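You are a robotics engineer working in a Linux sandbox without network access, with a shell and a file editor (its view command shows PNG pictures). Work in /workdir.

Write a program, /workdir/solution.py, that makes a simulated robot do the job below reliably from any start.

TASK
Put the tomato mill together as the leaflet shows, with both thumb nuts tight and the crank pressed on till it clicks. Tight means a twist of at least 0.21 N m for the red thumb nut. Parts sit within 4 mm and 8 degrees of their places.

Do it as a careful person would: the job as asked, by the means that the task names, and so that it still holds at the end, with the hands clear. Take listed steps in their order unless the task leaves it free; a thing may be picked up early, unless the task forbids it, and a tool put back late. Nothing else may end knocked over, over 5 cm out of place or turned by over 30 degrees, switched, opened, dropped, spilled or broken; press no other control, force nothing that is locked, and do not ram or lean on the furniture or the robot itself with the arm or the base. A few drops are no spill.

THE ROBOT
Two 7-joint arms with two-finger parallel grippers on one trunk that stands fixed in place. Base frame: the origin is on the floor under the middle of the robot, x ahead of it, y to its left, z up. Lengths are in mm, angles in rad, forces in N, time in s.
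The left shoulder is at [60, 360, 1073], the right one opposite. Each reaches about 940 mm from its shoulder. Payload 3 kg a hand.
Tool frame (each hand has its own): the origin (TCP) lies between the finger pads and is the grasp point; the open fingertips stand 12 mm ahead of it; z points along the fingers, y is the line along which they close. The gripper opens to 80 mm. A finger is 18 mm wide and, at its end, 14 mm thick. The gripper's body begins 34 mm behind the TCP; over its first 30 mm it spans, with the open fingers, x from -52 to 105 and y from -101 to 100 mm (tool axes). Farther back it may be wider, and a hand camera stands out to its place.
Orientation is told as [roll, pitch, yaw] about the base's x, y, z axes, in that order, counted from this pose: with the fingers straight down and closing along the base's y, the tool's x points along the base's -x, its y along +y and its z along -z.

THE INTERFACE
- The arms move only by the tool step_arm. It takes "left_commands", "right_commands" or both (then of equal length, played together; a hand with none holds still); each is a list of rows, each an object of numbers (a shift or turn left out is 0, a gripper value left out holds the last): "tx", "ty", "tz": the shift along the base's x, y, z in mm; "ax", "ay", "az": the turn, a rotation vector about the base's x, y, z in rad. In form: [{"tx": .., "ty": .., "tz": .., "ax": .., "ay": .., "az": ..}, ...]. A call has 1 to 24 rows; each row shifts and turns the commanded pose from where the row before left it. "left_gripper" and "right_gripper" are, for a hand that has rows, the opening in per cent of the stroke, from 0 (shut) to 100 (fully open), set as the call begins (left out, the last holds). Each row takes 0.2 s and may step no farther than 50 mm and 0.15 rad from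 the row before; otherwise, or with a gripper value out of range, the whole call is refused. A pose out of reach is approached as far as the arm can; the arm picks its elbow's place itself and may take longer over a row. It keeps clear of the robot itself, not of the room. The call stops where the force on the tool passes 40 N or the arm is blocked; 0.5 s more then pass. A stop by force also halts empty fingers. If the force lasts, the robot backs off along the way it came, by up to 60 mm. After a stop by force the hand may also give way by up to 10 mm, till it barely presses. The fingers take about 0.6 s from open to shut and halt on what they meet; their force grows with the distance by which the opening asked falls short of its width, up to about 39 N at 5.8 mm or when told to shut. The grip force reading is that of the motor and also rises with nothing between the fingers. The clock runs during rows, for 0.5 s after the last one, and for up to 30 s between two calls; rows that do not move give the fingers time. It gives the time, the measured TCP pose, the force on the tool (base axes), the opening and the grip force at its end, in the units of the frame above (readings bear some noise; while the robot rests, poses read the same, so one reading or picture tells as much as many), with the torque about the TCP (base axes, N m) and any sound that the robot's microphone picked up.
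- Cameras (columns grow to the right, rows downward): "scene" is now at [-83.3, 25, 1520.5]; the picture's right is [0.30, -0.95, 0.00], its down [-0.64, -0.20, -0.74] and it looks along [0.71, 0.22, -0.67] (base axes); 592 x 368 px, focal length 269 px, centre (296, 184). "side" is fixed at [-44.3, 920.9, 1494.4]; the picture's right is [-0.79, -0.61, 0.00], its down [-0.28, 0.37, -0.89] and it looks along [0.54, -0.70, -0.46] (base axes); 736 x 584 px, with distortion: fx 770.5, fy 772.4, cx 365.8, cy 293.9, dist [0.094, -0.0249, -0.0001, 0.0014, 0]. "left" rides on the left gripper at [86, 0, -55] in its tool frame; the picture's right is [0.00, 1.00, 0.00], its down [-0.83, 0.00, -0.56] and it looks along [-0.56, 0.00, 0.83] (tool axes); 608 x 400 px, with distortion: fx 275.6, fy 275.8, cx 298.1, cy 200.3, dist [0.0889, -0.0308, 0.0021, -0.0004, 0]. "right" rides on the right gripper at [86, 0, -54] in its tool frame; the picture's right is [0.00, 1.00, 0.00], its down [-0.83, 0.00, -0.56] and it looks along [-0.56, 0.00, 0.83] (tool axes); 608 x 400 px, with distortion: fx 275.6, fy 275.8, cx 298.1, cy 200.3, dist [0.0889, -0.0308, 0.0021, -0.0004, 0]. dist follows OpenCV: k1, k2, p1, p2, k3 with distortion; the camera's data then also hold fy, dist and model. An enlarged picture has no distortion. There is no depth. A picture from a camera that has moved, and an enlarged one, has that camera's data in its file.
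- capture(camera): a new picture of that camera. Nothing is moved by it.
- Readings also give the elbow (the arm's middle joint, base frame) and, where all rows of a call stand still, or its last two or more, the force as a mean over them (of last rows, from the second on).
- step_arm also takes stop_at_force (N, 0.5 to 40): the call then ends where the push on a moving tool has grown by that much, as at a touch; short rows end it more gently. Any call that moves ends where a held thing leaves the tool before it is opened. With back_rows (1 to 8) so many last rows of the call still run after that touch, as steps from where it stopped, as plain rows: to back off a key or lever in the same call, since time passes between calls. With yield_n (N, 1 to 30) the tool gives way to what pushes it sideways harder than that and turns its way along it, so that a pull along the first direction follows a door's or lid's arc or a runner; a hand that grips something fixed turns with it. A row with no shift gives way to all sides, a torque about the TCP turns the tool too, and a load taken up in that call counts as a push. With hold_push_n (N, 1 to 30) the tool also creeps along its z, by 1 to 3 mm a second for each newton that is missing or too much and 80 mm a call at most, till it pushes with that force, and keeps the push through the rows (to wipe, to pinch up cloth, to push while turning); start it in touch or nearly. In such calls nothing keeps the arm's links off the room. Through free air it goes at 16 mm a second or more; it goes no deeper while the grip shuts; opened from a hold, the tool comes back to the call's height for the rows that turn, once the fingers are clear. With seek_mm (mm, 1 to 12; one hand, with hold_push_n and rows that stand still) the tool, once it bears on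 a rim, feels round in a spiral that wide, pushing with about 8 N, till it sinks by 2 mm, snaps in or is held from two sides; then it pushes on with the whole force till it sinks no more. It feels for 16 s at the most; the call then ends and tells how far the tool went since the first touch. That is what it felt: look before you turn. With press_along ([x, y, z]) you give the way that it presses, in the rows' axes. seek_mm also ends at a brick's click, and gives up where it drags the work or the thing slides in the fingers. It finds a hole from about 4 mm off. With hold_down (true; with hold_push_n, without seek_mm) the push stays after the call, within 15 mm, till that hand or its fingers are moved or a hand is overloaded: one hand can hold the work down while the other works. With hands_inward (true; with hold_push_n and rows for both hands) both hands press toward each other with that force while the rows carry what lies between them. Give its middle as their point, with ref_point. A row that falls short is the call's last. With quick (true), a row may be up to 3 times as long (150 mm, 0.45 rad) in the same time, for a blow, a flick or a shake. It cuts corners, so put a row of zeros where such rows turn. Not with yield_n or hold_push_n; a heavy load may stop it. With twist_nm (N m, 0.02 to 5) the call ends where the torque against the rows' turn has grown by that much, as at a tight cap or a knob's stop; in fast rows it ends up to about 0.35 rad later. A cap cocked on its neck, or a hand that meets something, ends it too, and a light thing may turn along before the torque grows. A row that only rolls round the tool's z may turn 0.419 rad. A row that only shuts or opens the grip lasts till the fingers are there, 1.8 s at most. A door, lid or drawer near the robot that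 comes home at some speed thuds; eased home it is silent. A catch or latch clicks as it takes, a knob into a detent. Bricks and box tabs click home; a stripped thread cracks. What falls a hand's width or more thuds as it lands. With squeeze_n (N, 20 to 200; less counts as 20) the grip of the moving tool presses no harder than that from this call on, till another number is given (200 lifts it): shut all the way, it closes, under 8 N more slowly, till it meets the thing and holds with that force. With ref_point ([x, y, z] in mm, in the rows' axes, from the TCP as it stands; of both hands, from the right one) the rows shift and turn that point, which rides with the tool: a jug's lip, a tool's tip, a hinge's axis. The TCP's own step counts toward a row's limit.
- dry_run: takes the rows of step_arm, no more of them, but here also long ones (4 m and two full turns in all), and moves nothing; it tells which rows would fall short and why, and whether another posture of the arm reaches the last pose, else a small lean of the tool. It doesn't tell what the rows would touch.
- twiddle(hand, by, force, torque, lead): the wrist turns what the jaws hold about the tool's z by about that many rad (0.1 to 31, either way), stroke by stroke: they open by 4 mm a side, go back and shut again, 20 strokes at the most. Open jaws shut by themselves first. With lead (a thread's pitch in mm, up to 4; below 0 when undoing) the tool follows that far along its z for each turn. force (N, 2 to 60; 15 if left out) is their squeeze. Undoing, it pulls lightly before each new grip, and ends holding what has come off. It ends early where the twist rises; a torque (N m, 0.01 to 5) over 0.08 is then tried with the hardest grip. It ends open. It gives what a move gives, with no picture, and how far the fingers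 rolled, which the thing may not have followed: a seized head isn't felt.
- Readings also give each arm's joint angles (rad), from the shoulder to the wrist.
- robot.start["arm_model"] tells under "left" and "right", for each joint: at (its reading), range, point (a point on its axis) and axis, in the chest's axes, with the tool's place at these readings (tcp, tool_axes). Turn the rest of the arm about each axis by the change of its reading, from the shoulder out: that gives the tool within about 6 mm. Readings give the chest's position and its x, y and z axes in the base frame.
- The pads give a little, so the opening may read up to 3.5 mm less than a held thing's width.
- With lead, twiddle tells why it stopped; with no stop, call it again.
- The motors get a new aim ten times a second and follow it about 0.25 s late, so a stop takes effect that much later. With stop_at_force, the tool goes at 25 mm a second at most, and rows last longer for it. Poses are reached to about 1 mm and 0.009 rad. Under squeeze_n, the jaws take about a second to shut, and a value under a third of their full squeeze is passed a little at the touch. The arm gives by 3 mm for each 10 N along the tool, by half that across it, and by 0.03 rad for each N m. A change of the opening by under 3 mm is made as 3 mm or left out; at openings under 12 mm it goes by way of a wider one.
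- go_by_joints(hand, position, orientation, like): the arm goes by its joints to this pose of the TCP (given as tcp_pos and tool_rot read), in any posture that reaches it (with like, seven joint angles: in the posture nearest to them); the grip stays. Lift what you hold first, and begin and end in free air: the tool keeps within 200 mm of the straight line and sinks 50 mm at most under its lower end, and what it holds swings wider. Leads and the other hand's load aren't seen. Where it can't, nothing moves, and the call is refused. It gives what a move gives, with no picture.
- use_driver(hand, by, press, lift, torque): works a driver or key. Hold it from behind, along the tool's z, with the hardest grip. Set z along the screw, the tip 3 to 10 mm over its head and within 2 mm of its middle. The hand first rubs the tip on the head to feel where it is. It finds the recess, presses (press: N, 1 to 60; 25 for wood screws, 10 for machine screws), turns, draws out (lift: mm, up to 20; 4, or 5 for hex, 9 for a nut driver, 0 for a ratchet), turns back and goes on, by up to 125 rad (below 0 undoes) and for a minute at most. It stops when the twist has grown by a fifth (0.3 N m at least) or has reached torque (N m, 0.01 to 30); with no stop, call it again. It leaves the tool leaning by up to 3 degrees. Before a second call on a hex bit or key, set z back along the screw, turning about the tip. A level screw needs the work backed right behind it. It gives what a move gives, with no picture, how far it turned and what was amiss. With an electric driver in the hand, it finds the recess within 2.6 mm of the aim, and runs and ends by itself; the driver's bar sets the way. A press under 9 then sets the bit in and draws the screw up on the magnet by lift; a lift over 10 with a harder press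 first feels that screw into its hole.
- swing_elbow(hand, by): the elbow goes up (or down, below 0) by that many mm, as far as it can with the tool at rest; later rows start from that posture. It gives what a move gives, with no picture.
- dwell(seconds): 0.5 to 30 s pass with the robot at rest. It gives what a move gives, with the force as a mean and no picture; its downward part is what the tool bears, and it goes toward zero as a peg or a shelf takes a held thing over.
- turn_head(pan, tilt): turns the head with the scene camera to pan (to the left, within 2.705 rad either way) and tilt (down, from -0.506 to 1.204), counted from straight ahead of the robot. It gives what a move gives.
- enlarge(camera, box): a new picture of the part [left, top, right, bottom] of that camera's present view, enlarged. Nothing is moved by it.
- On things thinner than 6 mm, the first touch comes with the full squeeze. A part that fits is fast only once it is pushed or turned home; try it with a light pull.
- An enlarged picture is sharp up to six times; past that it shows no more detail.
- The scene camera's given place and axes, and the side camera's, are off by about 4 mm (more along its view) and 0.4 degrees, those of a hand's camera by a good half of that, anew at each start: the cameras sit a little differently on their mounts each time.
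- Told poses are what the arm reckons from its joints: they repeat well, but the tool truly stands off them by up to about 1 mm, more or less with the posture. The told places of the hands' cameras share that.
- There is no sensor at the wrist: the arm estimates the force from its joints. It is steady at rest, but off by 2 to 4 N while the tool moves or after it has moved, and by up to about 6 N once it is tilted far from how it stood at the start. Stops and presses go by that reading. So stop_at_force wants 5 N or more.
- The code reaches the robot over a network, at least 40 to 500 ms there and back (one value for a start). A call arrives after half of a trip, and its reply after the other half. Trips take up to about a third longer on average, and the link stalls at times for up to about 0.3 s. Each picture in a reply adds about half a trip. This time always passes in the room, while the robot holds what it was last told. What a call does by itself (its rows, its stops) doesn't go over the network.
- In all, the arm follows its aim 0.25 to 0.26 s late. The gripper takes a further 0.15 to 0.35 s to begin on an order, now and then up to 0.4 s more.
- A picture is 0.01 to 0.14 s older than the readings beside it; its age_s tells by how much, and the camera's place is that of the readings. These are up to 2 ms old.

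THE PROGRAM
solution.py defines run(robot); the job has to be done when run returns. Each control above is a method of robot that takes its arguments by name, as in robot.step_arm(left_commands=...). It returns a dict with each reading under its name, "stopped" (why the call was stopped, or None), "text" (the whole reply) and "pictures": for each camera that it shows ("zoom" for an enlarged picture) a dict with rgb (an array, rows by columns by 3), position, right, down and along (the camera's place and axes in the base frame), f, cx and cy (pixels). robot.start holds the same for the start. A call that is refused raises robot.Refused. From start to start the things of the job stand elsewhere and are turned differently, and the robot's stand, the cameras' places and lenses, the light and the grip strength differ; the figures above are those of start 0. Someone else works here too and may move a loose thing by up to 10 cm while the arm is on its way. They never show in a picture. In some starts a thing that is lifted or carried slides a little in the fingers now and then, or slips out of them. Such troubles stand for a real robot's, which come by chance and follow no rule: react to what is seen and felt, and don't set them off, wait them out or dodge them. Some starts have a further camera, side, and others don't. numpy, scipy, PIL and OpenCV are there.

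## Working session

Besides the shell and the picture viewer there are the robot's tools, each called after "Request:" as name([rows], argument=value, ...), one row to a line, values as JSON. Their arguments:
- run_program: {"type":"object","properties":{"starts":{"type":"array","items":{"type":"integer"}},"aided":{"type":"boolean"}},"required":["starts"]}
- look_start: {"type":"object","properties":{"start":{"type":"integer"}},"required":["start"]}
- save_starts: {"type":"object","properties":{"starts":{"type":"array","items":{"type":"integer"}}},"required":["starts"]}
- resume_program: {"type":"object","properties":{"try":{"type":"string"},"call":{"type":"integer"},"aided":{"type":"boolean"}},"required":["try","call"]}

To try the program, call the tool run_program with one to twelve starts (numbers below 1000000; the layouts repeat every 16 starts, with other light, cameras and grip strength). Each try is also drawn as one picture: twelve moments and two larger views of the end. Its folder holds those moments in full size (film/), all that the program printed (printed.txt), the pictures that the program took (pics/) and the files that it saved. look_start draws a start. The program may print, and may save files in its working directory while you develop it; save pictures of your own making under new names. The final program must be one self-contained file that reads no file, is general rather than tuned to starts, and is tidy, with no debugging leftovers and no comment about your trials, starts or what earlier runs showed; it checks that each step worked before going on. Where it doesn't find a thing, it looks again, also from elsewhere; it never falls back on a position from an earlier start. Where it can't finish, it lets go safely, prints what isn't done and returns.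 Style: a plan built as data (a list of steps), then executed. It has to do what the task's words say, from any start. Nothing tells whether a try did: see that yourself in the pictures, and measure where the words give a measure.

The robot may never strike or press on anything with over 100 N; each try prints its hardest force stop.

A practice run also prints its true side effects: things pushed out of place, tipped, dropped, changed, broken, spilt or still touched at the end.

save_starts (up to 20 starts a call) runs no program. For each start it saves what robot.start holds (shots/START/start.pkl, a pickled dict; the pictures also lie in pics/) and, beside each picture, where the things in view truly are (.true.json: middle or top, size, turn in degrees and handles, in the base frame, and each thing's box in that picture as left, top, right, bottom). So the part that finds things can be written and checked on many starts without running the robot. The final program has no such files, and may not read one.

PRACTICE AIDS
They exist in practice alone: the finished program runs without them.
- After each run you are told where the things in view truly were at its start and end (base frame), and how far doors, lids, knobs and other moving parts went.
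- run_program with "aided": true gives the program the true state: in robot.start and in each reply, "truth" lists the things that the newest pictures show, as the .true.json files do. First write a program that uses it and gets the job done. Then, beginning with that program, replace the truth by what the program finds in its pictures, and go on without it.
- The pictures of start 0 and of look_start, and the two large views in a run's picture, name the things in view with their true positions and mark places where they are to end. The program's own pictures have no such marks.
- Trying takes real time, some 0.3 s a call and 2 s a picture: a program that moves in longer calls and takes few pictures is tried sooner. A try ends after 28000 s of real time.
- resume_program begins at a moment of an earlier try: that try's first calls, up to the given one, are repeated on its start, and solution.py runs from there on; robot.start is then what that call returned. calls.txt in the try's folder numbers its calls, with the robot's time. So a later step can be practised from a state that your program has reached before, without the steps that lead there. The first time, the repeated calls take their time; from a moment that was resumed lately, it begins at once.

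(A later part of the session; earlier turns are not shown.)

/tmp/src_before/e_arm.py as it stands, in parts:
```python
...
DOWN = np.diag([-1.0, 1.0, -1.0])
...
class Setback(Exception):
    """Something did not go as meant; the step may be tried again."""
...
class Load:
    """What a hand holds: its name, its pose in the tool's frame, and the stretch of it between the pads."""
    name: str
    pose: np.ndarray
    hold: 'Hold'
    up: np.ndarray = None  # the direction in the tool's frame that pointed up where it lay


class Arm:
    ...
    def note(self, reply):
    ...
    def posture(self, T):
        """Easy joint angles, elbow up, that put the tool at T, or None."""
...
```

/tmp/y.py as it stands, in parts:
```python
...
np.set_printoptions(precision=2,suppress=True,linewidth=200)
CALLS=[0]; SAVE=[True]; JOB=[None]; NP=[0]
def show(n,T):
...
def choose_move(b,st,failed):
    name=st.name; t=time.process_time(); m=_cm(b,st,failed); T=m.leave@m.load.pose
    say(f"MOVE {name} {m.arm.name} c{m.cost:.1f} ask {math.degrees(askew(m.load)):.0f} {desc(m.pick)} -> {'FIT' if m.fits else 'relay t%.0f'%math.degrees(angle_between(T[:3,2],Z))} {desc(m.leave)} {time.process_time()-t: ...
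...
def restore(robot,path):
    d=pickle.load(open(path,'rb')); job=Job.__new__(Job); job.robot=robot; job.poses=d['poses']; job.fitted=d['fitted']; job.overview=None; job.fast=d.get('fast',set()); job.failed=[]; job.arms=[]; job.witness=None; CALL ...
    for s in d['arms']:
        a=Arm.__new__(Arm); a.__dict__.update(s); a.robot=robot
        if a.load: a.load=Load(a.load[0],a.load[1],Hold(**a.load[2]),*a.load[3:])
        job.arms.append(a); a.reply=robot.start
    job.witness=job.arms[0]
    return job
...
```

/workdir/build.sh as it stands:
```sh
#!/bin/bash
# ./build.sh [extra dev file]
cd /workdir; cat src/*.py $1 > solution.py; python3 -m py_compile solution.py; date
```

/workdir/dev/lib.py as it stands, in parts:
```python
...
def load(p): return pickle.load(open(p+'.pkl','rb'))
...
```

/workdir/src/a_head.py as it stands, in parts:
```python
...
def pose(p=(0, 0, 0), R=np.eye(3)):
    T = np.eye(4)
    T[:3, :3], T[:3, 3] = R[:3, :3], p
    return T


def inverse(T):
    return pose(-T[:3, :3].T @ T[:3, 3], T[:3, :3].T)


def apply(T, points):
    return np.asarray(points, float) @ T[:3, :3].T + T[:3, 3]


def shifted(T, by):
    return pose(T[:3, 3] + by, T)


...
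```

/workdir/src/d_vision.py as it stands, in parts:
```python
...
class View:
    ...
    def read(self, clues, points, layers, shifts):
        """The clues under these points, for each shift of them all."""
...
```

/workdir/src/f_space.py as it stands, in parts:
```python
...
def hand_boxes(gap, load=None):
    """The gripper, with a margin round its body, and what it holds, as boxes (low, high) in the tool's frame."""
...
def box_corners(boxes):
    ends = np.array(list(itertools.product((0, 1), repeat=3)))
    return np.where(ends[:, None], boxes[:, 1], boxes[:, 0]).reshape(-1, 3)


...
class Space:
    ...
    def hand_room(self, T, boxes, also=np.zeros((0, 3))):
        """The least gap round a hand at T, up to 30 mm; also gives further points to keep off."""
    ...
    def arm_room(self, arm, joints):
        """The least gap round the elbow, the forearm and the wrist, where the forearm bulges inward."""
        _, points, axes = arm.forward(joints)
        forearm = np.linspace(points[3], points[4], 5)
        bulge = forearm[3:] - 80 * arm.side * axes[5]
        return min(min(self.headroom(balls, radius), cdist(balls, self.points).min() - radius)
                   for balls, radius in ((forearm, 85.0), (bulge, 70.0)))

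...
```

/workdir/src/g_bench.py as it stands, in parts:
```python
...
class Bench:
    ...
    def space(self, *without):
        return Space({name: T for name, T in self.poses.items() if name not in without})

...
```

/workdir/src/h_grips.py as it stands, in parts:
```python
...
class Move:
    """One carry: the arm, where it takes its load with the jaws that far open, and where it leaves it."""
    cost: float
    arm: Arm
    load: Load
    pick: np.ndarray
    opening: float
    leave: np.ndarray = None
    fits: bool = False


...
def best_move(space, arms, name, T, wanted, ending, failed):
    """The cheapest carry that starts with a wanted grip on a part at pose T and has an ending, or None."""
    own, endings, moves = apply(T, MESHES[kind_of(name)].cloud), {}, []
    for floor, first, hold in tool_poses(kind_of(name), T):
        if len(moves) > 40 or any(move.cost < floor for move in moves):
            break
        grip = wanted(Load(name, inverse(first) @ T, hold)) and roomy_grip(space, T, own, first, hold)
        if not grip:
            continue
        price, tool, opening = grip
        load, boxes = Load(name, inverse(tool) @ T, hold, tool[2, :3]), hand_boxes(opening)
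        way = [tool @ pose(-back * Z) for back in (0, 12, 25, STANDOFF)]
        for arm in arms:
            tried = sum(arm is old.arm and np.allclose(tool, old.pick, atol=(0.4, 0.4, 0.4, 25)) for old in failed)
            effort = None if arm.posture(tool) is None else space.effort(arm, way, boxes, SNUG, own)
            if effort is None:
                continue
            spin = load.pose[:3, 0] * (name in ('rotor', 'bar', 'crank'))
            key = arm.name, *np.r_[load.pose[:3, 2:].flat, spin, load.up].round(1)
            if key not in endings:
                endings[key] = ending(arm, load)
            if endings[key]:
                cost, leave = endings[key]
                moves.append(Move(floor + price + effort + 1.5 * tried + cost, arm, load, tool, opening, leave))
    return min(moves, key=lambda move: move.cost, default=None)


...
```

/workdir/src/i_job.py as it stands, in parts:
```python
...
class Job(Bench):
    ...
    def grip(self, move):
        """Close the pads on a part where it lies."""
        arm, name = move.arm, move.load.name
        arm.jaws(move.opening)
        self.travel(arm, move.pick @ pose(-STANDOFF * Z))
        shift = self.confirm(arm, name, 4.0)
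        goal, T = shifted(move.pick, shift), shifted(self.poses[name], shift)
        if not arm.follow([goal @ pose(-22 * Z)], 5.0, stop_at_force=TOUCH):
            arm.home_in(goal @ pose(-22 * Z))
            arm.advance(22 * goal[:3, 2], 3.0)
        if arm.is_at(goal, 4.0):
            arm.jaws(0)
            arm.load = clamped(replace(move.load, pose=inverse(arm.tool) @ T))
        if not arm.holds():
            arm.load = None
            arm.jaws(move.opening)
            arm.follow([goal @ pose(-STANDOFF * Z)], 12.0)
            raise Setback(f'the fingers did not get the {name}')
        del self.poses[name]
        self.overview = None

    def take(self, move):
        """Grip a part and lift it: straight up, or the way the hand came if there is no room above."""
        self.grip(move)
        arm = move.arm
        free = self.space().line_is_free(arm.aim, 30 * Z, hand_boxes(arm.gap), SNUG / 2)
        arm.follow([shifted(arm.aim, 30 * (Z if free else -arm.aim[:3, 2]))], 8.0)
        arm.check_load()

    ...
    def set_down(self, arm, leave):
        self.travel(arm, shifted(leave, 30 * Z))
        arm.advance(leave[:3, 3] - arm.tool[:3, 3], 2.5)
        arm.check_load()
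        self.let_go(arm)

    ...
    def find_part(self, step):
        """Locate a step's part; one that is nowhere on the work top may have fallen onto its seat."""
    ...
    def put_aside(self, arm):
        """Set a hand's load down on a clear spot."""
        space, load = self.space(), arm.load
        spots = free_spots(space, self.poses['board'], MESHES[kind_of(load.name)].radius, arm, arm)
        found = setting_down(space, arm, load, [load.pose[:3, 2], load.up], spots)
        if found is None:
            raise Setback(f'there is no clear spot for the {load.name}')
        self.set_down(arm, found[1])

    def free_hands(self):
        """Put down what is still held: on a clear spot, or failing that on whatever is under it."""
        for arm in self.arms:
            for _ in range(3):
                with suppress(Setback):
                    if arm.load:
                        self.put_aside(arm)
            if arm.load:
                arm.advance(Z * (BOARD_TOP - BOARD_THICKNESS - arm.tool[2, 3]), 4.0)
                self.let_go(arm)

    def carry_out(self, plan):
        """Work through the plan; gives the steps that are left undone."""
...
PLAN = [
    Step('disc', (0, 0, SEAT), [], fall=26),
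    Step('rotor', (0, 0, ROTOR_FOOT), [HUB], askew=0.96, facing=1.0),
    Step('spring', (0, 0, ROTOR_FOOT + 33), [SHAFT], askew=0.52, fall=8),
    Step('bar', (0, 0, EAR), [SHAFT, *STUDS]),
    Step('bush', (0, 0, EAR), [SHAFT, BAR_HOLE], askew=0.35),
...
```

Request:
resume_program(try="035_start108", call=373)

```text
start 108: the program ran to its end; ended at 704 s after 15 calls; force stops 0; side effects: mill bar is still touched; picture: runs/038_start108/film.png
truly, at the start (base frame, mm): tomato mill bowl middle [501.0, 30.0, 829.0], turned -90.0 degrees; sieve disc middle [394.0, 410.0, 763.0], turned 13.0 degrees; mill rotor middle [395.0, 275.0, 800.0], turned -108.0 degrees; short spring middle [528.0, 432.0, 771.0], turned 42.0 degrees; cross bar middle [595.0, -270.0, 764.0], turned -90.0 degrees; bearing bush middle [587.0, 199.0, 761.0], turned -36.0 degrees; red thumb nut middle [324.0, -82.0, 752.0], turned -22.0 degrees; red thumb nut middle [504.0, -334.0, 762.0], turned 8.0 degrees; mill crank middle [366.0, -275.0, 767.0], turned -177.0 degrees; grey prep board middle [495.0, 30.0, 754.0], turned -90.0 degrees
truly, at the end (base frame, mm): tomato mill bowl middle [501.0, 30.0, 829.0], turned -90.0 degrees; sieve disc middle [530.0, 30.0, 825.0], turned -18.0 degrees; mill rotor middle [530.0, 29.0, 871.0], turned -90.0 degrees; short spring middle [529.0, 30.0, 871.0], turned -140.0 degrees; cross bar middle [596.0, -270.0, 794.0], turned -90.0 degrees; bearing bush middle [587.0, 199.0, 761.0], turned -36.0 degrees; red thumb nut middle [324.0, -82.0, 752.0], turned -22.0 degrees; red thumb nut middle [504.0, -334.0, 762.0], turned 8.0 degrees; mill crank middle [366.0, -275.0, 767.0], turned -177.0 degrees; leaflet middle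 [859.0, -231.0, 873.0], turned -101.0 degrees; grey prep board middle [495.0, 30.0, 754.0], turned -90.0 degrees
/workdir/runs/035_start108/cp_373_bar.pkl 0.6999999999998939
Traceback (most recent call last):
  File "solution.py", line 1846, in run
    try: _run(Proxy(robot))
         ~~~~^^^^^^^^^^^^^^
  File "solution.py", line 1866, in _run
    m=choose_move(job,PLAN[3],[]); job.take(m); job.put_aside(m.arm)
                                                ~~~~~~~~~~~~~^^^^^^^
  File "solution.py", line 1680, in put_aside
    raise Setback(f'there is no clear spot for the {load.name}')
<run_path>.Setback: there is no clear spot for the bar
end cpu 1 MB 107
```

```bash
cd /workdir && grep -n "\.up\b\|Load(" src/*.py dev/x_log.py dev/lib.py; for r in 036_start102 037_start111; do grep -E "MOVE|SETBACK|FITTED|\*|release" runs/$r/log.txt | cut -c1-200; done
```

```text
src/h_grips.py:82:        grip = wanted(Load(name, inverse(first) @ T, hold)) and roomy_grip(space, T, own, first, hold)
src/h_grips.py:86:        load, boxes = Load(name, inverse(tool) @ T, hold, tool[2, :3]), hand_boxes(opening)
src/h_grips.py:94:            key = arm.name, *np.r_[load.pose[:3, 2:].flat, spin, load.up].round(1)
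src/h_grips.py:178:    square = Load(name, inverse(pose(hold.heights[0] * Z, DOWN)), hold)
src/h_grips.py:186:            ups = [load.up] if leans is None else [turn(unit(np.cross(axis, -Z)) * lean) @ axis for lean in leans]
src/i_job.py:277:        found = setting_down(space, arm, load, [load.pose[:3, 2], load.up], spots)
dev/x_log.py:66:    pickle.dump(dict(fast=job.fast,poses=job.poses,fitted=job.fitted,arms=[{k:v for k,v in a.__dict__.items() if k not in('robot','reply','load')}|{'load':a.load and (a.load.name,a.load.pose,a.load.hold.__dict__,a.load.up)} for a in job.arms],calls=CALLS[0]),open(f'cp_{CALLS[0]}_{tag}.pkl','wb'))
dev/x_log.py:71:        if a.load: a.load=Load(a.load[0],a.load[1],Hold(**a.load[2]),*a.load[3:])
dev/lib.py:43:        if a.load: a.load=Load(a.load[0],a.load[1],Hold(**a.load[2]),*a.load[3:])
[400] MOVE spring left c4.7 ask 60 [739. 232. 757.] lean 30u yaw 100 -> relay t90 [459. 188. 772.] lean 30u yaw 30 4.1s
[413]    release spring [-193.6 -144.2    8.5] tilt 90.3 yaw 17.2 F [0.9, 0.0, -0.6] gap 15.1
[422] MOVE spring left c5.4 ask 50 [459. 188. 771.] lean 41u yaw 30 -> relay t15 [455. 185. 786.] lean 35d yaw -150 0.9s
[434]    * step_arm ['stop_at_force'] left [455.0, 184.7, 786.2] F [1.6, 0.1, 0.0] M [-0.04, -0.03, -0.14] gap 15.1 {'stopped': 'the force on the tool changed by as much as was asked; the commanded po
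[434]    release spring [-204.1 -125.4    1.9] tilt 15.3 yaw -60.1 F [1.6, 0.1, 0.0] gap 15.1
[443] MOVE spring left c0.5 ask 5 [455. 184. 791.] lean 5u yaw -45 -> FIT [580. -20. 894.] lean 5u yaw 161 0.9s
[487]    release spring [  1.2   0.4 100.2] tilt 0.4 yaw 150.0 F [2.1, 1.3, -0.2] gap 16.0
[496] FITTED spring [ 1.2  0.3 -0.6] tilt 0.1 yaw 149.1
[443] MOVE bush left c9.7 ask 135 [390. 287. 756.] lean 45u yaw -75 -> relay t105 [504. 272. 774.] lean 30d yaw -150 2.2s
[457]    release bush [263.8  37.9  20.2] tilt 104.9 yaw 24.4 F [-1.9, -0.1, 0.2] gap 23.0
[466] MOVE bush left c4.7 ask 45 [490. 261. 770.] lean 45u yaw -149 -> relay t15 [498. 267. 775.] lean 30d yaw 180 0.7s
[479]    release bush [260.5  43.1   2.4] tilt 14.9 yaw 88.6 F [-0.4, 1.5, 1.4] gap 23.0
[488] MOVE bush left c0.1 ask 0 [498. 268. 773.] lean 0 yaw -180 -> FIT [551.   9. 907.] lean 0 yaw -86 0.3s
[539]    release bush [  0.1  -0.8 135.6] tilt 0.2 yaw 179.9 F [-0.1, 2.9, 4.8] gap 23.0
[548] FITTED bush [-0.3 -0.7  0.5] tilt 0.1 yaw 179.3
```

```bash
cd /workdir && python3 - <<'E'
def sub(path,old,new,n=1):
    s=open(path).read(); assert s.count(old)==n,(path,old,s.count(old)); open(path,'w').write(s.replace(old,new))
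sub('src/e_arm.py','''    up: np.ndarray = None  # the direction in the tool's frame that pointed up where it lay
''','''    pick: np.ndarray = None  # the tool's pose where it is taken

    @property
    def up(self):
        """The direction in the tool's frame that pointed up where the load lay."""
        return self.pick[2, :3]
''')
sub('src/h_grips.py','Load(name, inverse(tool) @ T, hold, tool[2, :3])','Load(name, inverse(tool) @ T, hold, tool)')
sub('src/h_grips.py','''    """One carry: the arm, where it takes its load with the jaws that far open, and where it leaves it."""
    cost: float
    arm: Arm
    load: Load
    pick: np.ndarray
''','''    """One carry: the arm, its load, how far the jaws are open as they come to it, and where the tool leaves it."""
    cost: float
    arm: Arm
    load: Load
''')
sub('src/h_grips.py','''            tried = sum(arm is old.arm and np.allclose(tool, old.pick, atol=(0.4, 0.4, 0.4, 25)) for old in failed)
''','''            tried = sum(arm is old.arm and np.allclose(tool, old.load.pick, atol=(0.4, 0.4, 0.4, 25)) for old in failed)
''')
sub('src/h_grips.py','arm, load, tool, opening, leave))','arm, load, opening, leave))')
sub('src/i_job.py','move.pick','move.load.pick',2)
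sub('src/i_job.py','''        """Set a hand's load down on a clear spot."""''','''        """Set a hand's load down on a clear spot, or else back where it lay."""''')
sub('src/i_job.py','''        if found is None:
            raise Setback(f'there is no clear spot for the {load.name}')
        self.set_down(arm, found[1])
''','''        self.set_down(arm, found[1] if found else load.pick)
''')
sub('src/i_job.py','Put down what is still held: on a clear spot, or failing that on whatever is under it.','Put aside what is still held, or failing that put it down on whatever is under it.')
sub('dev/x_log.py','a.load.up)','a.load.pick)')
sub('dev/x_log.py','CALLS=[0];','Move.pick=property(lambda m:m.load.pick); CALLS=[0];')
open('dev/lib.py','a').write('\nMove.pick=property(lambda m:m.load.pick)\n')
E
cat > /tmp/x.py <<'E'
def _run(robot):
    r=robot.dwell(seconds=0.5); job=restore(robot,'/workdir/runs/035_start108/cp_373_bar.pkl')
    for a in job.arms: a.note(r); a.aim=a.tool
    m=choose_move(job,PLAN[3],[]); job.take(m); job.put_aside(m.arm); job.find_part(PLAN[3])
    m=choose_move(job,PLAN[3],[]); job.take(m); job.set_down(m.arm,shifted(m.load.pick,np.array([-45,10,-4.5])))
    print([s.name for s in job.carry_out(PLAN[3:4])])
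E
cat dev/x_log.py /tmp/x.py > /tmp/y.py; ./build.sh /tmp/y.py; awk 'length>120{print FILENAME": "FNR}' src/*.py
```

```text
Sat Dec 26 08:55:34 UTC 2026
```

Request:
resume_program(try="035_start108", call=373)

```text
start 108: the program ran to its end; ended at 882 s after 120 calls; force stops 0; side effects: none; picture: runs/039_start108/film.png
truly, at the start (base frame, mm): tomato mill bowl middle [501.0, 30.0, 829.0], turned -90.0 degrees; sieve disc middle [394.0, 410.0, 763.0], turned 13.0 degrees; mill rotor middle [395.0, 275.0, 800.0], turned -108.0 degrees; short spring middle [528.0, 432.0, 771.0], turned 42.0 degrees; cross bar middle [595.0, -270.0, 764.0], turned -90.0 degrees; bearing bush middle [587.0, 199.0, 761.0], turned -36.0 degrees; red thumb nut middle [324.0, -82.0, 752.0], turned -22.0 degrees; red thumb nut middle [504.0, -334.0, 762.0], turned 8.0 degrees; mill crank middle [366.0, -275.0, 767.0], turned -177.0 degrees; grey prep board middle [495.0, 30.0, 754.0], turned -90.0 degrees
truly, at the end (base frame, mm): tomato mill bowl middle [501.0, 30.0, 829.0], turned -90.0 degrees; sieve disc middle [530.0, 30.0, 825.0], turned -18.0 degrees; mill rotor middle [530.0, 29.0, 871.0], turned -90.0 degrees; short spring middle [529.0, 30.0, 871.0], turned -140.0 degrees; cross bar middle [530.0, 29.0, 891.0], turned -90.0 degrees; bearing bush middle [587.0, 199.0, 761.0], turned -36.0 degrees; red thumb nut middle [324.0, -82.0, 752.0], turned -22.0 degrees; red thumb nut middle [504.0, -334.0, 762.0], turned 8.0 degrees; mill crank middle [366.0, -275.0, 767.0], turned -177.0 degrees; grey prep board middle [495.0, 30.0, 754.0], turned -90.0 degrees
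[]
end cpu 7 MB 161
```

```bash
cd /workdir && cut -c1-200 runs/039_start108/log.txt; ./build.sh dev/x_log.py
```

```text
[373] MOVE bar right c0.1 ask 0 [ 595. -270.  771.] lean 0 yaw 90 -> FIT [530.  29. 899.] lean 0 yaw 90 0.0s
[379]    confirm 0.97 n1 d [0.32 0.27 0.29] r [ 0.02 -0.    0.06]
[389]    release bar [298.7  65.1   6.1] tilt 0.3 yaw -179.8 F [-2.2, -0.4, 3.8] gap 26.0
[399]   id 0.86 bar [ 595.  -270.   761.4] tilt 0.0 yaw 90.1
[399] MOVE bar right c0.1 ask 0 [ 595. -270.  770.] lean 0 yaw 90 -> FIT [530.  29. 899.] lean 0 yaw 90 0.0s
[404]    confirm 0.97 n1 d [0.15 0.16 0.26] r [ 0.02 -0.    0.08]
[413]    release bar [289.9  20.5   1.1] tilt 0.2 yaw 179.9 F [1.9, -1.1, 0.9] gap 26.0
[415] STEP bar
[423]   id 0.96 bar [ 549.7 -261.   753.9] tilt 0.0 yaw 90.1
[423] MOVE bar right c1.1 ask 0 [ 550. -261.  768.] lean 0 yaw 90 -> FIT [530.  29. 904.] lean 0 yaw 90 0.1s
[430]   id 0.80 bowl [530.   30.2 753.6] tilt 0.1 yaw -89.9
[449]    mark 0.72 n1 d [ 0.16 -0.75  0.7 ] r [ 0.03 -0.04 -0.  ]
[449]    mark 0.78 n1 d [-0.49 -0.79  1.  ] r [0.06 0.01 0.  ]
[449]    mark 0.76 n1 d [ 0.02 -1.    0.74] r [-0.02 -0.08 -0.  ]
[449]    TOP rotor [530.01  29.35 921.33] d [ 0.01 -0.73  0.48]
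[449]    mark 0.59 n1 d [ 0.66 -1.47  1.98] r [ 0.14  0.02 -0.06]
[449]    mark 0.63 n1 d [-1.45 -2.83  3.17] r [0.09 0.05 0.05]
[449]    mark 0.56 n1 d [ 0.03 -0.38  0.78] r [ 0.02  0.05 -0.  ]
[449]    TOP bowl [529.8  140.04 905.47] d [ 0.06 -0.65  1.06]
[449]    mark 0.61 n1 d [-1.22 -1.8  -0.77] r [-0.12 -0.02 -0.  ]
[449]    mark 0.62 n1 d [-0.28 -0.21  0.76] r [-0.11  0.03 -0.02]
[449]    TOP bowl [529.91 -80.15 905.33] d [-0.09 -0.44  0.54]
[455]    confirm 0.98 n1 d [0.43 0.29 0.13] r [-0.04 -0.    0.07]
[468]    sight_load 0.88 n1 d [-0.05  0.06  0.18] r [-0.02  0.44  0.12]
[468]    sight_load 0.88 n1 d [-0.21  0.05  0.29] r [-0.01  0.6   0.15]
[470]    confirm 0.84 n1 d [-0.11 -0.14  0.28] r [ 0.02 -0.   -0.03]
[482]    release bar [  0.9   0.2 136.3] tilt 0.1 yaw 179.9 F [-0.6, 0.4, -0.8] gap 25.7
[484] STEP bar
[492]   id 0.76 bar [530.1  29.1 889.2] tilt 0.0 yaw 90.1
[492] FITTED bar [1.4 0.2 1.1] tilt 0.1 yaw -180.0
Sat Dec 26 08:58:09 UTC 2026
```

Request:
run_program(starts=[208,209,210,211,212,213,214,218])

```text
start 208: the program ran to its end; ended at 2049 s after 1080 calls; force stops 0; side effects: none; picture: runs/040_start208/film.png
truly, at the start (base frame, mm): tomato mill bowl middle [692.0, -1.0, 829.0], turned -90.0 degrees; sieve disc middle [607.0, 222.0, 763.0], turned 97.0 degrees; mill rotor middle [853.0, 274.0, 796.0], turned 167.0 degrees; short spring middle [843.0, 355.0, 771.0], turned -109.0 degrees; cross bar middle [788.0, -301.0, 764.0], turned -90.0 degrees; bearing bush middle [675.0, 396.0, 761.0], turned -55.0 degrees; red thumb nut middle [667.0, -287.0, 762.0], turned -138.0 degrees; red thumb nut middle [683.0, -175.0, 762.0], turned -3.0 degrees; mill crank middle [599.0, -264.0, 767.0], turned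 93.0 degrees; grey prep board middle [686.0, -2.0, 754.0], turned -90.0 degrees
truly, at the end (base frame, mm): tomato mill bowl middle [689.0, -5.0, 829.0], turned -93.0 degrees; sieve disc middle [719.0, -6.0, 825.0], turned 35.0 degrees; mill rotor middle [719.0, -8.0, 872.0], turned -150.0 degrees; short spring middle [720.0, -9.0, 871.0], turned -146.0 degrees; cross bar middle [719.0, -6.0, 891.0], turned -93.0 degrees; bearing bush middle [720.0, -7.0, 897.0], turned -116.0 degrees; red thumb nut middle [725.0, 103.0, 902.0], turned 89.0 degrees; red thumb nut middle [712.0, -116.0, 902.0], turned 103.0 degrees; mill crank middle [743.0, -32.0, 927.0], turned -46.0 degrees
second nut: the second nut is not where it was
The mill is put together.
end cpu 159 MB 260

start 209: the program ran to its end; ended at 1546 s after 747 calls; force stops 0; side effects: none; picture: runs/040_start209/film.png
truly, at the start (base frame, mm): tomato mill bowl middle [651.0, -20.0, 829.0], turned -90.0 degrees; sieve disc middle [634.0, 233.0, 763.0], turned 113.0 degrees; mill rotor middle [749.0, 393.0, 800.0], turned 99.0 degrees; short spring middle [777.0, 149.0, 771.0], turned 3.0 degrees; cross bar middle [745.0, -320.0, 764.0], turned -90.0 degrees; bearing bush middle [530.0, 366.0, 761.0], turned -70.0 degrees; red thumb nut middle [575.0, -188.0, 762.0], turned -3.0 degrees; red thumb nut middle [697.0, -324.0, 762.0], turned -105.0 degrees; mill crank middle [502.0, -325.0, 767.0], turned -102.0 degrees
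truly, at the end (base frame, mm): tomato mill bowl middle [649.0, -19.0, 829.0], turned -91.0 degrees; sieve disc middle [679.0, -19.0, 825.0], turned 6.0 degrees; mill rotor middle [679.0, -21.0, 871.0], turned -92.0 degrees; short spring middle [678.0, -19.0, 872.0], turned 91.0 degrees; cross bar middle [678.0, -20.0, 891.0], turned -91.0 degrees; bearing bush middle [679.0, -20.0, 897.0], turned 6.0 degrees; red thumb nut middle [680.0, 90.0, 902.0], turned 111.0 degrees; red thumb nut middle [676.0, -130.0, 902.0], turned -72.0 degrees; mill crank middle [677.0, -54.0, 927.0], turned -92.0 degrees
The mill is put together.
end cpu 94 MB 259

start 210: the program ran to its end; ended at 1702 s after 771 calls; force stops 0; side effects: none; picture: runs/040_start210/film.png
truly, at the start (base frame, mm): tomato mill bowl middle [601.0, -20.0, 829.0], turned -90.0 degrees; sieve disc middle [475.0, 354.0, 763.0], turned -58.0 degrees; mill rotor middle [770.0, 260.0, 790.0], turned 2.0 degrees; short spring middle [642.0, 131.0, 771.0], turned 5.0 degrees; cross bar middle [695.0, -320.0, 764.0], turned -90.0 degrees; bearing bush middle [722.0, 350.0, 761.0], turned 75.0 degrees; red thumb nut middle [547.0, -296.0, 762.0], turned -177.0 degrees; red thumb nut middle [564.0, -358.0, 762.0], turned -158.0 degrees; mill crank middle [428.0, -265.0, 759.0], turned -165.0 degrees; grey prep board middle [595.0, -20.0, 754.0], turned -90.0 degrees
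truly, at the end (base frame, mm): tomato mill bowl middle [601.0, -20.0, 829.0], turned -90.0 degrees; sieve disc middle [631.0, -19.0, 825.0], turned 2.0 degrees; mill rotor middle [631.0, -21.0, 871.0], turned -92.0 degrees; short spring middle [632.0, -20.0, 872.0], turned 35.0 degrees; cross bar middle [630.0, -20.0, 891.0], turned -90.0 degrees; bearing bush middle [631.0, -21.0, 896.0], turned 68.0 degrees; red thumb nut middle [630.0, 90.0, 902.0], turned -34.0 degrees; red thumb nut middle [631.0, -130.0, 902.0], turned 77.0 degrees; mill crank middle [631.0, -55.0, 927.0], turned -91.0 degrees
The mill is put together.
end cpu 99 MB 260

start 211: the program ran to its end; ended at 1727 s after 798 calls; force stops 0; side effects: none; picture: runs/040_start211/film.png
truly, at the start (base frame, mm): tomato mill bowl middle [501.0, 30.0, 829.0], turned -90.0 degrees; sieve disc middle [392.0, 287.0, 763.0], turned -122.0 degrees; mill rotor middle [679.0, 307.0, 793.0], turned -160.0 degrees; short spring middle [399.0, 407.0, 771.0], turned 75.0 degrees; cross bar middle [595.0, -270.0, 764.0], turned -90.0 degrees; bearing bush middle [650.0, 392.0, 761.0], turned -4.0 degrees; red thumb nut middle [422.0, -316.0, 762.0], turned -127.0 degrees; red thumb nut middle [541.0, -182.0, 762.0], turned -54.0 degrees; mill crank middle [532.0, -351.0, 767.0], turned 109.0 degrees; grey prep board middle [495.0, 30.0, 754.0], turned -90.0 degrees; leaflet middle [790.0, -213.0, 873.0], turned -90.0 degrees
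truly, at the end (base frame, mm): tomato mill bowl middle [499.0, 36.0, 829.0], turned -93.0 degrees; sieve disc middle [528.0, 35.0, 825.0], turned -66.0 degrees; mill rotor middle [528.0, 33.0, 871.0], turned -92.0 degrees; short spring middle [528.0, 33.0, 871.0], turned 57.0 degrees; cross bar middle [529.0, 34.0, 891.0], turned -93.0 degrees; bearing bush middle [528.0, 33.0, 897.0], turned -9.0 degrees; red thumb nut middle [533.0, 144.0, 902.0], turned -156.0 degrees; red thumb nut middle [522.0, -76.0, 902.0], turned -172.0 degrees; mill crank middle [527.0, 0.0, 927.0], turned -92.0 degrees
The mill is put together.
end cpu 93 MB 259

start 212: the program ran to its end; ended at 1458 s after 768 calls; force stops 1, the hardest at 40 N; side effects: none; picture: runs/040_start212/film.png
truly, at the start (base frame, mm): tomato mill bowl middle [701.0, 30.0, 829.0], turned -90.0 degrees; sieve disc middle [545.0, 299.0, 763.0], turned -160.0 degrees; mill rotor middle [815.0, 247.0, 800.0], turned 5.0 degrees; short spring middle [789.0, 422.0, 771.0], turned -143.0 degrees; cross bar middle [795.0, -270.0, 764.0], turned -90.0 degrees; bearing bush middle [822.0, 362.0, 761.0], turned 48.0 degrees; red thumb nut middle [578.0, -188.0, 762.0], turned 80.0 degrees; red thumb nut middle [518.0, -152.0, 755.0], turned -90.0 degrees; mill crank middle [573.0, -290.0, 767.0], turned -114.0 degrees; grey prep board middle [695.0, 30.0, 754.0], turned -90.0 degrees
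truly, at the end (base frame, mm): tomato mill bowl middle [699.0, 30.0, 829.0], turned -90.0 degrees; sieve disc middle [729.0, 30.0, 825.0], turned -25.0 degrees; mill rotor middle [729.0, 28.0, 871.0], turned -90.0 degrees; short spring middle [729.0, 29.0, 872.0], turned 32.0 degrees; cross bar middle [728.0, 30.0, 891.0], turned -90.0 degrees; bearing bush middle [729.0, 29.0, 897.0], turned -68.0 degrees; red thumb nut middle [728.0, 139.0, 902.0], turned -78.0 degrees; red thumb nut middle [728.0, -81.0, 902.0], turned 145.0 degrees; mill crank middle [729.0, -5.0, 927.0], turned -89.0 degrees
The mill is put together.
end cpu 96 MB 261

start 213: the program ran to its end; ended at 1526 s after 715 calls; force stops 0; side effects: none; picture: runs/040_start213/film.png
truly, at the start (base frame, mm): tomato mill bowl middle [584.0, -52.0, 824.0], turned 177.0 degrees; sieve disc middle [595.0, 254.0, 763.0], turned -90.0 degrees; mill rotor middle [672.0, 412.0, 800.0], turned 160.0 degrees; short spring middle [539.0, 376.0, 771.0], turned -14.0 degrees; cross bar middle [771.0, -295.0, 764.0], turned -90.0 degrees; bearing bush middle [783.0, 405.0, 761.0], turned 120.0 degrees; red thumb nut middle [529.0, -321.0, 762.0], turned -12.0 degrees; red thumb nut middle [604.0, -281.0, 762.0], turned -151.0 degrees; mill crank middle [613.0, -353.0, 767.0], turned 37.0 degrees; grey prep board middle [670.0, 5.0, 754.0], turned -90.0 degrees
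truly, at the end (base frame, mm): tomato mill bowl middle [583.0, -52.0, 824.0], turned 177.0 degrees; sieve disc middle [582.0, -82.0, 821.0], turned -117.0 degrees; mill rotor middle [576.0, -79.0, 867.0], turned 176.0 degrees; short spring middle [578.0, -80.0, 867.0], turned 67.0 degrees; cross bar middle [576.0, -78.0, 887.0], turned -3.0 degrees; bearing bush middle [575.0, -77.0, 892.0], turned 178.0 degrees; red thumb nut middle [685.0, -84.0, 906.0], turned -137.0 degrees; red thumb nut middle [466.0, -72.0, 889.0], turned 6.0 degrees; mill crank middle [539.0, -72.0, 920.0], turned 175.0 degrees; window handle middle [156.0, -629.0, 1427.0], turned to 0.0 degrees (shut 0.0, open 90.0)
truly, parts that move: window handle turns from 0 (shut) to 90 (open) degrees: 0 at the start, 0 to 0 on the way, 0 at the end
The mill is put together.
end cpu 94 MB 258

start 214: the program ran to its end; ended at 1450 s after 750 calls; force stops 0; side effects: none; picture: runs/040_start214/film.png
truly, at the start (base frame, mm): tomato mill bowl middle [551.0, -20.0, 829.0], turned -90.0 degrees; sieve disc middle [441.0, 214.0, 763.0], turned -20.0 degrees; mill rotor middle [700.0, 329.0, 803.0], turned 42.0 degrees; short spring middle [696.0, 235.0, 771.0], turned 7.0 degrees; cross bar middle [645.0, -320.0, 764.0], turned -90.0 degrees; bearing bush middle [489.0, 322.0, 761.0], turned -22.0 degrees; red thumb nut middle [535.0, -194.0, 762.0], turned 167.0 degrees; red thumb nut middle [387.0, -203.0, 762.0], turned 10.0 degrees; mill crank middle [381.0, -267.0, 760.0], turned -134.0 degrees
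truly, at the end (base frame, mm): tomato mill bowl middle [549.0, -19.0, 829.0], turned -90.0 degrees; sieve disc middle [577.0, -18.0, 825.0], turned 56.0 degrees; mill rotor middle [578.0, -20.0, 871.0], turned -92.0 degrees; short spring middle [579.0, -20.0, 872.0], turned -107.0 degrees; cross bar middle [578.0, -19.0, 891.0], turned -90.0 degrees; bearing bush middle [578.0, -20.0, 897.0], turned 59.0 degrees; red thumb nut middle [579.0, 91.0, 902.0], turned 146.0 degrees; red thumb nut middle [577.0, -129.0, 902.0], turned 112.0 degrees; mill crank middle [577.0, -54.0, 927.0], turned -92.0 degrees
The mill is put together.
end cpu 94 MB 263

start 218: the program ran to its end; ended at 1505 s after 732 calls; force stops 0; side effects: none; picture: runs/040_start218/film.png
truly, at the start (base frame, mm): tomato mill bowl middle [533.0, -29.0, 829.0], turned -88.0 degrees; sieve disc middle [383.0, 347.0, 763.0], turned -74.0 degrees; mill rotor middle [699.0, 269.0, 794.0], turned -125.0 degrees; short spring middle [637.0, 369.0, 771.0], turned 59.0 degrees; cross bar middle [636.0, -326.0, 764.0], turned -88.0 degrees; bearing bush middle [635.0, 133.0, 761.0], turned -177.0 degrees; red thumb nut middle [507.0, -204.0, 762.0], turned -117.0 degrees; red thumb nut middle [554.0, -405.0, 762.0], turned -101.0 degrees; mill crank middle [475.0, -324.0, 767.0], turned 43.0 degrees
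truly, at the end (base frame, mm): tomato mill bowl middle [532.0, -27.0, 829.0], turned -88.0 degrees; sieve disc middle [561.0, -25.0, 825.0], turned 97.0 degrees; mill rotor middle [561.0, -27.0, 871.0], turned -89.0 degrees; short spring middle [562.0, -25.0, 872.0], turned 148.0 degrees; cross bar middle [561.0, -26.0, 891.0], turned -88.0 degrees; bearing bush middle [561.0, -27.0, 896.0], turned -156.0 degrees; red thumb nut middle [558.0, 84.0, 902.0], turned -120.0 degrees; red thumb nut middle [564.0, -136.0, 902.0], turned 123.0 degrees; mill crank middle [561.0, -61.0, 927.0], turned -90.0 degrees
The mill is put together.
end cpu 93 MB 260
```

```bash
cd /workdir && grep -E "40 N" runs/040_start212/all.txt | cut -c1-300; grep -E "MOVE|SETBACK|40 N" runs/040_start212/log.txt | cut -c1-220; echo; grep -E "MOVE|SETBACK|proof|heard" runs/040_start208/log.txt | cut -c1-220; for r in runs/040_*; do echo $r $(grep -E "proof" $r/log.txt | awk '{print $3}') $(grep -c "'heard': 'snap'" $r/log.txt) $(grep -c "blocked" $r/all.txt); done
```

```text
693 step_arm right 8 [ 15.9  -6.8 -13.6] {'stop_at_force': 6.0} [548.7, -312.8, 769.3] [0.0, 0.904, 2.73] F [-1.6, 1.0, -1.2] gap 40.5 elbow [271.2, -314.0, 1318.0] stopped in row 8 (right hand): the force on the tool passed its limit at 40 N (the readings are from 
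[166] MOVE disc left c1.3 ask 0 [545. 299. 775.] lean 0 yaw -180 -> FIT [729.  30. 857.] lean 0 yaw -46 0.6s
[212] MOVE rotor left c0.3 ask 0 [812. 234. 828.] lean 23u yaw -98 -> FIT [729.  30. 901.] lean 0 yaw 165 0.2s
[274] MOVE spring left c0.3 ask 0 [789. 422. 791.] lean 0 yaw -0 -> FIT [729.  30. 893.] lean 0 yaw 175 0.8s
[332] MOVE bar right c0.2 ask 0 [ 795. -270.  771.] lean 0 yaw 90 -> FIT [729.  29. 897.] lean 0 yaw 90 0.0s
[408] MOVE bush left c0.0 ask 0 [822. 362. 772.] lean 0 yaw 30 -> FIT [730.  31. 908.] lean 0 yaw -85 0.3s
[477] MOVE first nut left c0.8 ask 0 [ 578. -188.  770.] lean 0 yaw 0 -> FIT [730. 140. 908.] lean 0 yaw -114 0.9s
[571] MOVE second nut right c6.6 ask 40 [ 511. -152.  761.] lean 50u yaw 180 -> relay t10 [ 595. -156.  773.] lean 30d yaw -0 1.4s
[598] MOVE second nut right c0.0 ask 0 [ 595. -156.  771.] lean 0 yaw 30 -> FIT [729. -80. 909.] lean 0 yaw 60 0.2s
[683] MOVE crank right c4.3 ask 30 [ 550. -314.  768.] lean 52u yaw 157 -> relay t0 [ 605. -262.  788.] lean 30d yaw 60 1.9s
[693]    * step_arm ['stop_at_force'] right [548.7, -312.8, 769.3] F [-1.6, 1.0, -1.2] M [0.07, -0.4, 0.11] gap 40.5 {'stopped': 'the force on the tool passed its limit at 40 N (the readings are from after the stop); the
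[699]    * step_arm ['stop_at_force'] right [605.0, -262.0, 790.9] F [-0.3, 0.7, -0.6] M [-0.26, -0.16, -0.14] gap 23.7 {'stopped': 'the force on the tool changed by as much as was asked; the commanded pose now lies on t
[708] MOVE crank right c0.3 ask 0 [ 659. -296.  768.] lean 0 yaw -32 -> FIT [728.  30. 919.] lean 0 yaw 90 0.4s
[752]    * step_arm ['hold_push_n'] right [730.3, 30.8, 920.3] F [-4.9, -1.3, 24.9] M [-0.07, 0.09, 0.02] gap 21.6 {'stopped': None, 'heard': 'snap', 'stops so far': '1, the hardest at 40 N'}

[371] MOVE disc left c1.3 ask 0 [608. 222. 775.] lean 0 yaw -60 -> FIT [721.  -1. 859.] lean 0 yaw -119 0.6s
[421] MOVE rotor left c2.9 ask 40 [870. 282. 820.] lean 10u yaw -164 -> FIT [721.  -1. 901.] lean 40u yaw -130 9.2s
[485] MOVE spring left c0.6 ask 0 [843. 355. 791.] lean 0 yaw 75 -> FIT [721.  -1. 892.] lean 0 yaw 46 0.7s
[541] MOVE bar right c0.0 ask 0 [ 788. -301.  770.] lean 0 yaw 90 -> FIT [721.  -1. 898.] lean 0 yaw 90 0.0s
[617] MOVE bush left c0.0 ask 0 [675. 396. 773.] lean 0 yaw -60 -> FIT [721.  -1. 907.] lean 0 yaw -97 0.4s
[685] MOVE first nut right c4.1 ask 0 [ 667. -286.  769.] lean 0 yaw 165 -> relay t0 [589. 143. 770.] lean 0 yaw -0 1.2s
[712] MOVE first nut left c0.0 ask 0 [590. 143. 770.] lean 0 yaw -90 -> FIT [720. 109. 909.] lean 0 yaw -14 0.2s
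[780]    proof 0.304 [-0.11, -0.14, -0.09, 0.06, -0.01, -0.03] [0.12, 0.12, 0.07, 0.02, -0.09, 0.1, 0.08, -0.02, 0.08, 0.02, 0.18, 0.39, 0.41]
[804] MOVE second nut right c2.4 ask 5 [ 683. -174.  769.] lean 5d yaw 90 -> relay t0 [ 683. -337.  770.] lean 5d yaw 0 4.9s
[809] SETBACK Setback('the second nut is not where it was')
[878] MOVE second nut right c0.0 ask 0 [ 658. -239.  770.] lean 0 yaw 150 -> FIT [ 719. -111.  910.] lean 0 yaw -54 0.2s
[948]    proof 0.045 [0.07, 0.05, 0.04, 0.01, -0.0, 0.03] [0.2, 0.12, 0.13, 0.04, 0.11, 0.09, 0.13, 0.14, 0.17, 0.12, 0.2, 0.2, 0.22, 0.12, -0.15, 0.12]
[970]    proof 0.329 [0.06, 0.07, 0.04, -0.03, -0.07, -0.05] [0.1, 0.08, -0.19, 0.1, -0.09, 0.35, 0.01, 0.41, 0.26, 0.45, 0.21]
[993] MOVE crank right c5.7 ask 60 [ 609. -232.  770.] lean 22d yaw -176 -> relay t10 [ 651. -293.  790.] lean 50u yaw 120 0.8s
[1020] MOVE crank right c2.5 ask 0 [ 594. -321.  767.] lean 0 yaw 27 -> FIT [719.  -6. 918.] lean 0 yaw -48 0.3s
[1064]    * step_arm ['hold_push_n'] right [720.0, -6.8, 919.6] F [-2.7, -1.5, 26.4] M [-0.42, 0.33, -0.1] gap 21.4 {'stopped': None, 'heard': 'snap'}
runs/040_start208 0.304 0.045 0.329 1 0
runs/040_start209 0.32 0.361 1 0
runs/040_start210 0.158 0.382 0.332 1 0
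runs/040_start211 0.159 0.199 0.302 0.332 1 0
runs/040_start212 0.33 0.406 1 0
runs/040_start213 0.333 0.315 1 0
runs/040_start214 0.318 0.364 1 0
runs/040_start218 0.338 0.301 1 0
```

```bash
cd /workdir && cat > /tmp/t.py <<'E'
import sys; sys.path.insert(0,'/workdir/dev')
from lib import *
job=restore(sorted(glob.glob('/workdir/runs/040_start212/cp_6*_crank.pkl'))[0])
print(job.poses['board'][:3,3], job.poses['board'][:3,:3])
sp=job.space('crank')
T=pose([548.7,-312.8,769.3],Rotation.from_euler('xyz',[0.0,0.904,2.73]).as_matrix()@DOWN)
boxes=hand_boxes(40.5)
for b in boxes:
    c=apply(T,box_corners(b[None])); print(b.tolist(), round(sp.hand_room(T,b[None]),1), c[c[:,2].argmin()].round(1))
# board edge in tool frame
e=np.array([(535,y,754) for y in range(-400,-200,10)]); print(apply(inverse(T),e).round(1))
arm=job.arms[1]; print(sp.arm_room(arm,arm.posture(T)))
E
timeout 200 python3 -u /tmp/t.py; awk '$1>=684 && $1<=696' runs/040_start212/all.txt | cut -c1-260; ls runs/040_start212/o068* runs/040_start212/o069*
```

```text
[697.01  30.34 753.3 ] [[ 0.  1.  0.]
 [-1.  0. -0.]
 [-0. -0.  1.]]
[[-22.0, -104.0, -64.0], [22.0, 104.0, -31.0]] 17.8 [ 555.5 -202.3  771.2]
[[-35.0, -104.0, -110.0], [35.0, 104.0, -58.0]] 25.7 [ 528.7 -190.6  777.7]
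[[-53.0, -22.0, -110.0], [0.0, 22.0, -33.0]] 8.7 [ 503.7 -269.1  748.1]
[[68.0, -20.0, -90.0], [112.0, 20.0, -43.0]] 30.0 [ 564.3 -297.8  849.3]
[[0.0, -12.0, -110.0], [80.0, 12.0, -62.0]] 30.0 [ 508.8 -282.3  807.6]
[[-52.0, -52.0, -270.0], [52.0, 52.0, -105.0]] 30.0 [ 464.4 -219.3  793.4]
[[-9.0, -34.55, -6.0], [9.0, -20.25, 9.4]] 3.1 [ 564.2 -281.9  756.4]
[[-9.0, 20.25, -6.0], [9.0, 34.55, 9.4]] 3.1 [ 542.3 -332.1  756.4]
[[-6.3, -34.55, -6.0], [6.3, -20.25, 12.0]] 3.6 [ 567.6 -283.3  756.9]
[[-6.3, 20.25, -6.0], [6.3, 34.55, 12.0]] 3.6 [ 545.7 -333.6  756.9]
[[-10.0, -40.75, -14.0], [10.0, -28.25, -6.0]] 11.8 [ 555.  -271.1  765.2]
[[-10.0, 28.25, -14.0], [10.0, 40.75, -6.0]] 15.4 [ 527.4 -334.3  765.2]
[[-11.0, -46.25, -34.0], [11.0, -32.25, -14.0]] 16.0 [ 550.9 -263.3  769.3]
[[-11.0, 32.25, -34.0], [11.0, 46.25, -14.0]] 24.0 [ 519.5 -335.2  769.3]
[[  1.8  85.4  27. ]
 [ -0.7  76.2  23.9]
 [ -3.2  67.1  20.7]
 [ -5.6  57.9  17.6]
 [ -8.1  48.7  14.4]
 [-10.6  39.6  11.3]
 [-13.1  30.4   8.1]
 [-15.5  21.2   5. ]
 [-18.   12.1   1.9]
 [-20.5   2.9  -1.3]
 [-23.   -6.3  -4.4]
 [-25.4 -15.4  -7.6]
 [-27.9 -24.6 -10.7]
 [-30.4 -33.7 -13.9]
 [-32.9 -42.9 -17. ]
 [-35.3 -52.1 -20.1]
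 [-37.8 -61.2 -23.3]
 [-40.3 -70.4 -26.4]
 [-42.7 -79.6 -29.6]
 [-45.2 -88.7 -32.7]]
50.58882784026406
684 step_arm right 5 [0 0 0] {'right_gripper': 51.25} [560.2, -307.2, 907.9] [0.003, 0.001, 0.934] F [-1.3, 1.8, -0.1] gap 40.5 elbow [181.0, -349.1, 1376.2] None 
685 go_by_joints right 0 [0 0 0] {} [516.9, -299.5, 795.7] [-0.005, 0.902, 2.73] F [-0.9, -1.3, -0.1] gap 40.5 elbow [238.0, -313.9, 1343.0] None 
688 step_arm right 5 [ 16.7  -6.7 -14.6] {'stop_at_force': 6.0} [533.9, -306.6, 781.4] [-0.005, 0.902, 2.73] F [-2.7, 0.4, 0.0] gap 40.5 elbow [256.9, -314.0, 1330.1] None 
689 step_arm right 1 [ 0.1  0.1 -0.2] {} [533.9, -306.3, 781.4] [0.007, 0.906, 2.74] F [-2.5, -0.2, -0.3] gap 40.5 elbow [256.0, -313.2, 1329.8] None 
690 step_arm right 1 [ 0.1 -0.1 -0.2] {} [534.1, -306.6, 780.6] [0.0, 0.904, 2.74] F [-1.7, -0.2, -1.0] gap 40.5 elbow [256.9, -314.2, 1328.7] None 
691 step_arm right 1 [-0.1  0.1  0.4] {} [534.1, -306.5, 780.8] [0.0, 0.904, 2.74] F [-1.7, -0.3, -1.2] gap 40.5 elbow [257.1, -313.0, 1328.9] None 
692 step_arm right 1 [-0.1  0.   0.3] {} [534.0, -306.1, 782.0] [0.0, 0.904, 2.73] F [-1.8, 0.0, -1.4] gap 40.5 elbow [256.1, -313.0, 1330.0] None 
693 step_arm right 8 [ 15.9  -6.8 -13.6] {'stop_at_force': 6.0} [548.7, -312.8, 769.3] [0.0, 0.904, 2.73] F [-1.6, 1.0, -1.2] gap 40.5 elbow [271.2, -314.0, 1318.0] stopped in row 8 (right hand): the force on the tool passed its limit at 40 N (the readings are
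694 step_arm right 5 [0 0 0] {'right_gripper': 0.0} [548.4, -312.9, 769.3] [0.0, 0.904, 2.731] F [-1.3, 1.0, -1.2] gap 23.7 elbow [271.2, -314.0, 1318.0] None 
695 step_arm right 4 [ 0.  0. 30.] {} [548.7, -313.1, 799.5] [0.0, 0.902, 2.731] F [-1.1, 0.1, -2.8] gap 23.7 elbow [249.0, -320.1, 1337.0] None 
696 step_arm right 6 [  0.    0.  201.7] {} [548.6, -312.6, 1000.6] [0.001, 0.902, 2.731] F [-0.8, 0.5, -1.9] gap 23.7 elbow [83.0, -363.0, 1398.9] None 
runs/040_start212/o0687_56_confirm.jpgls: cannot access 'runs/040_start212/o069*': No such file or directory
```

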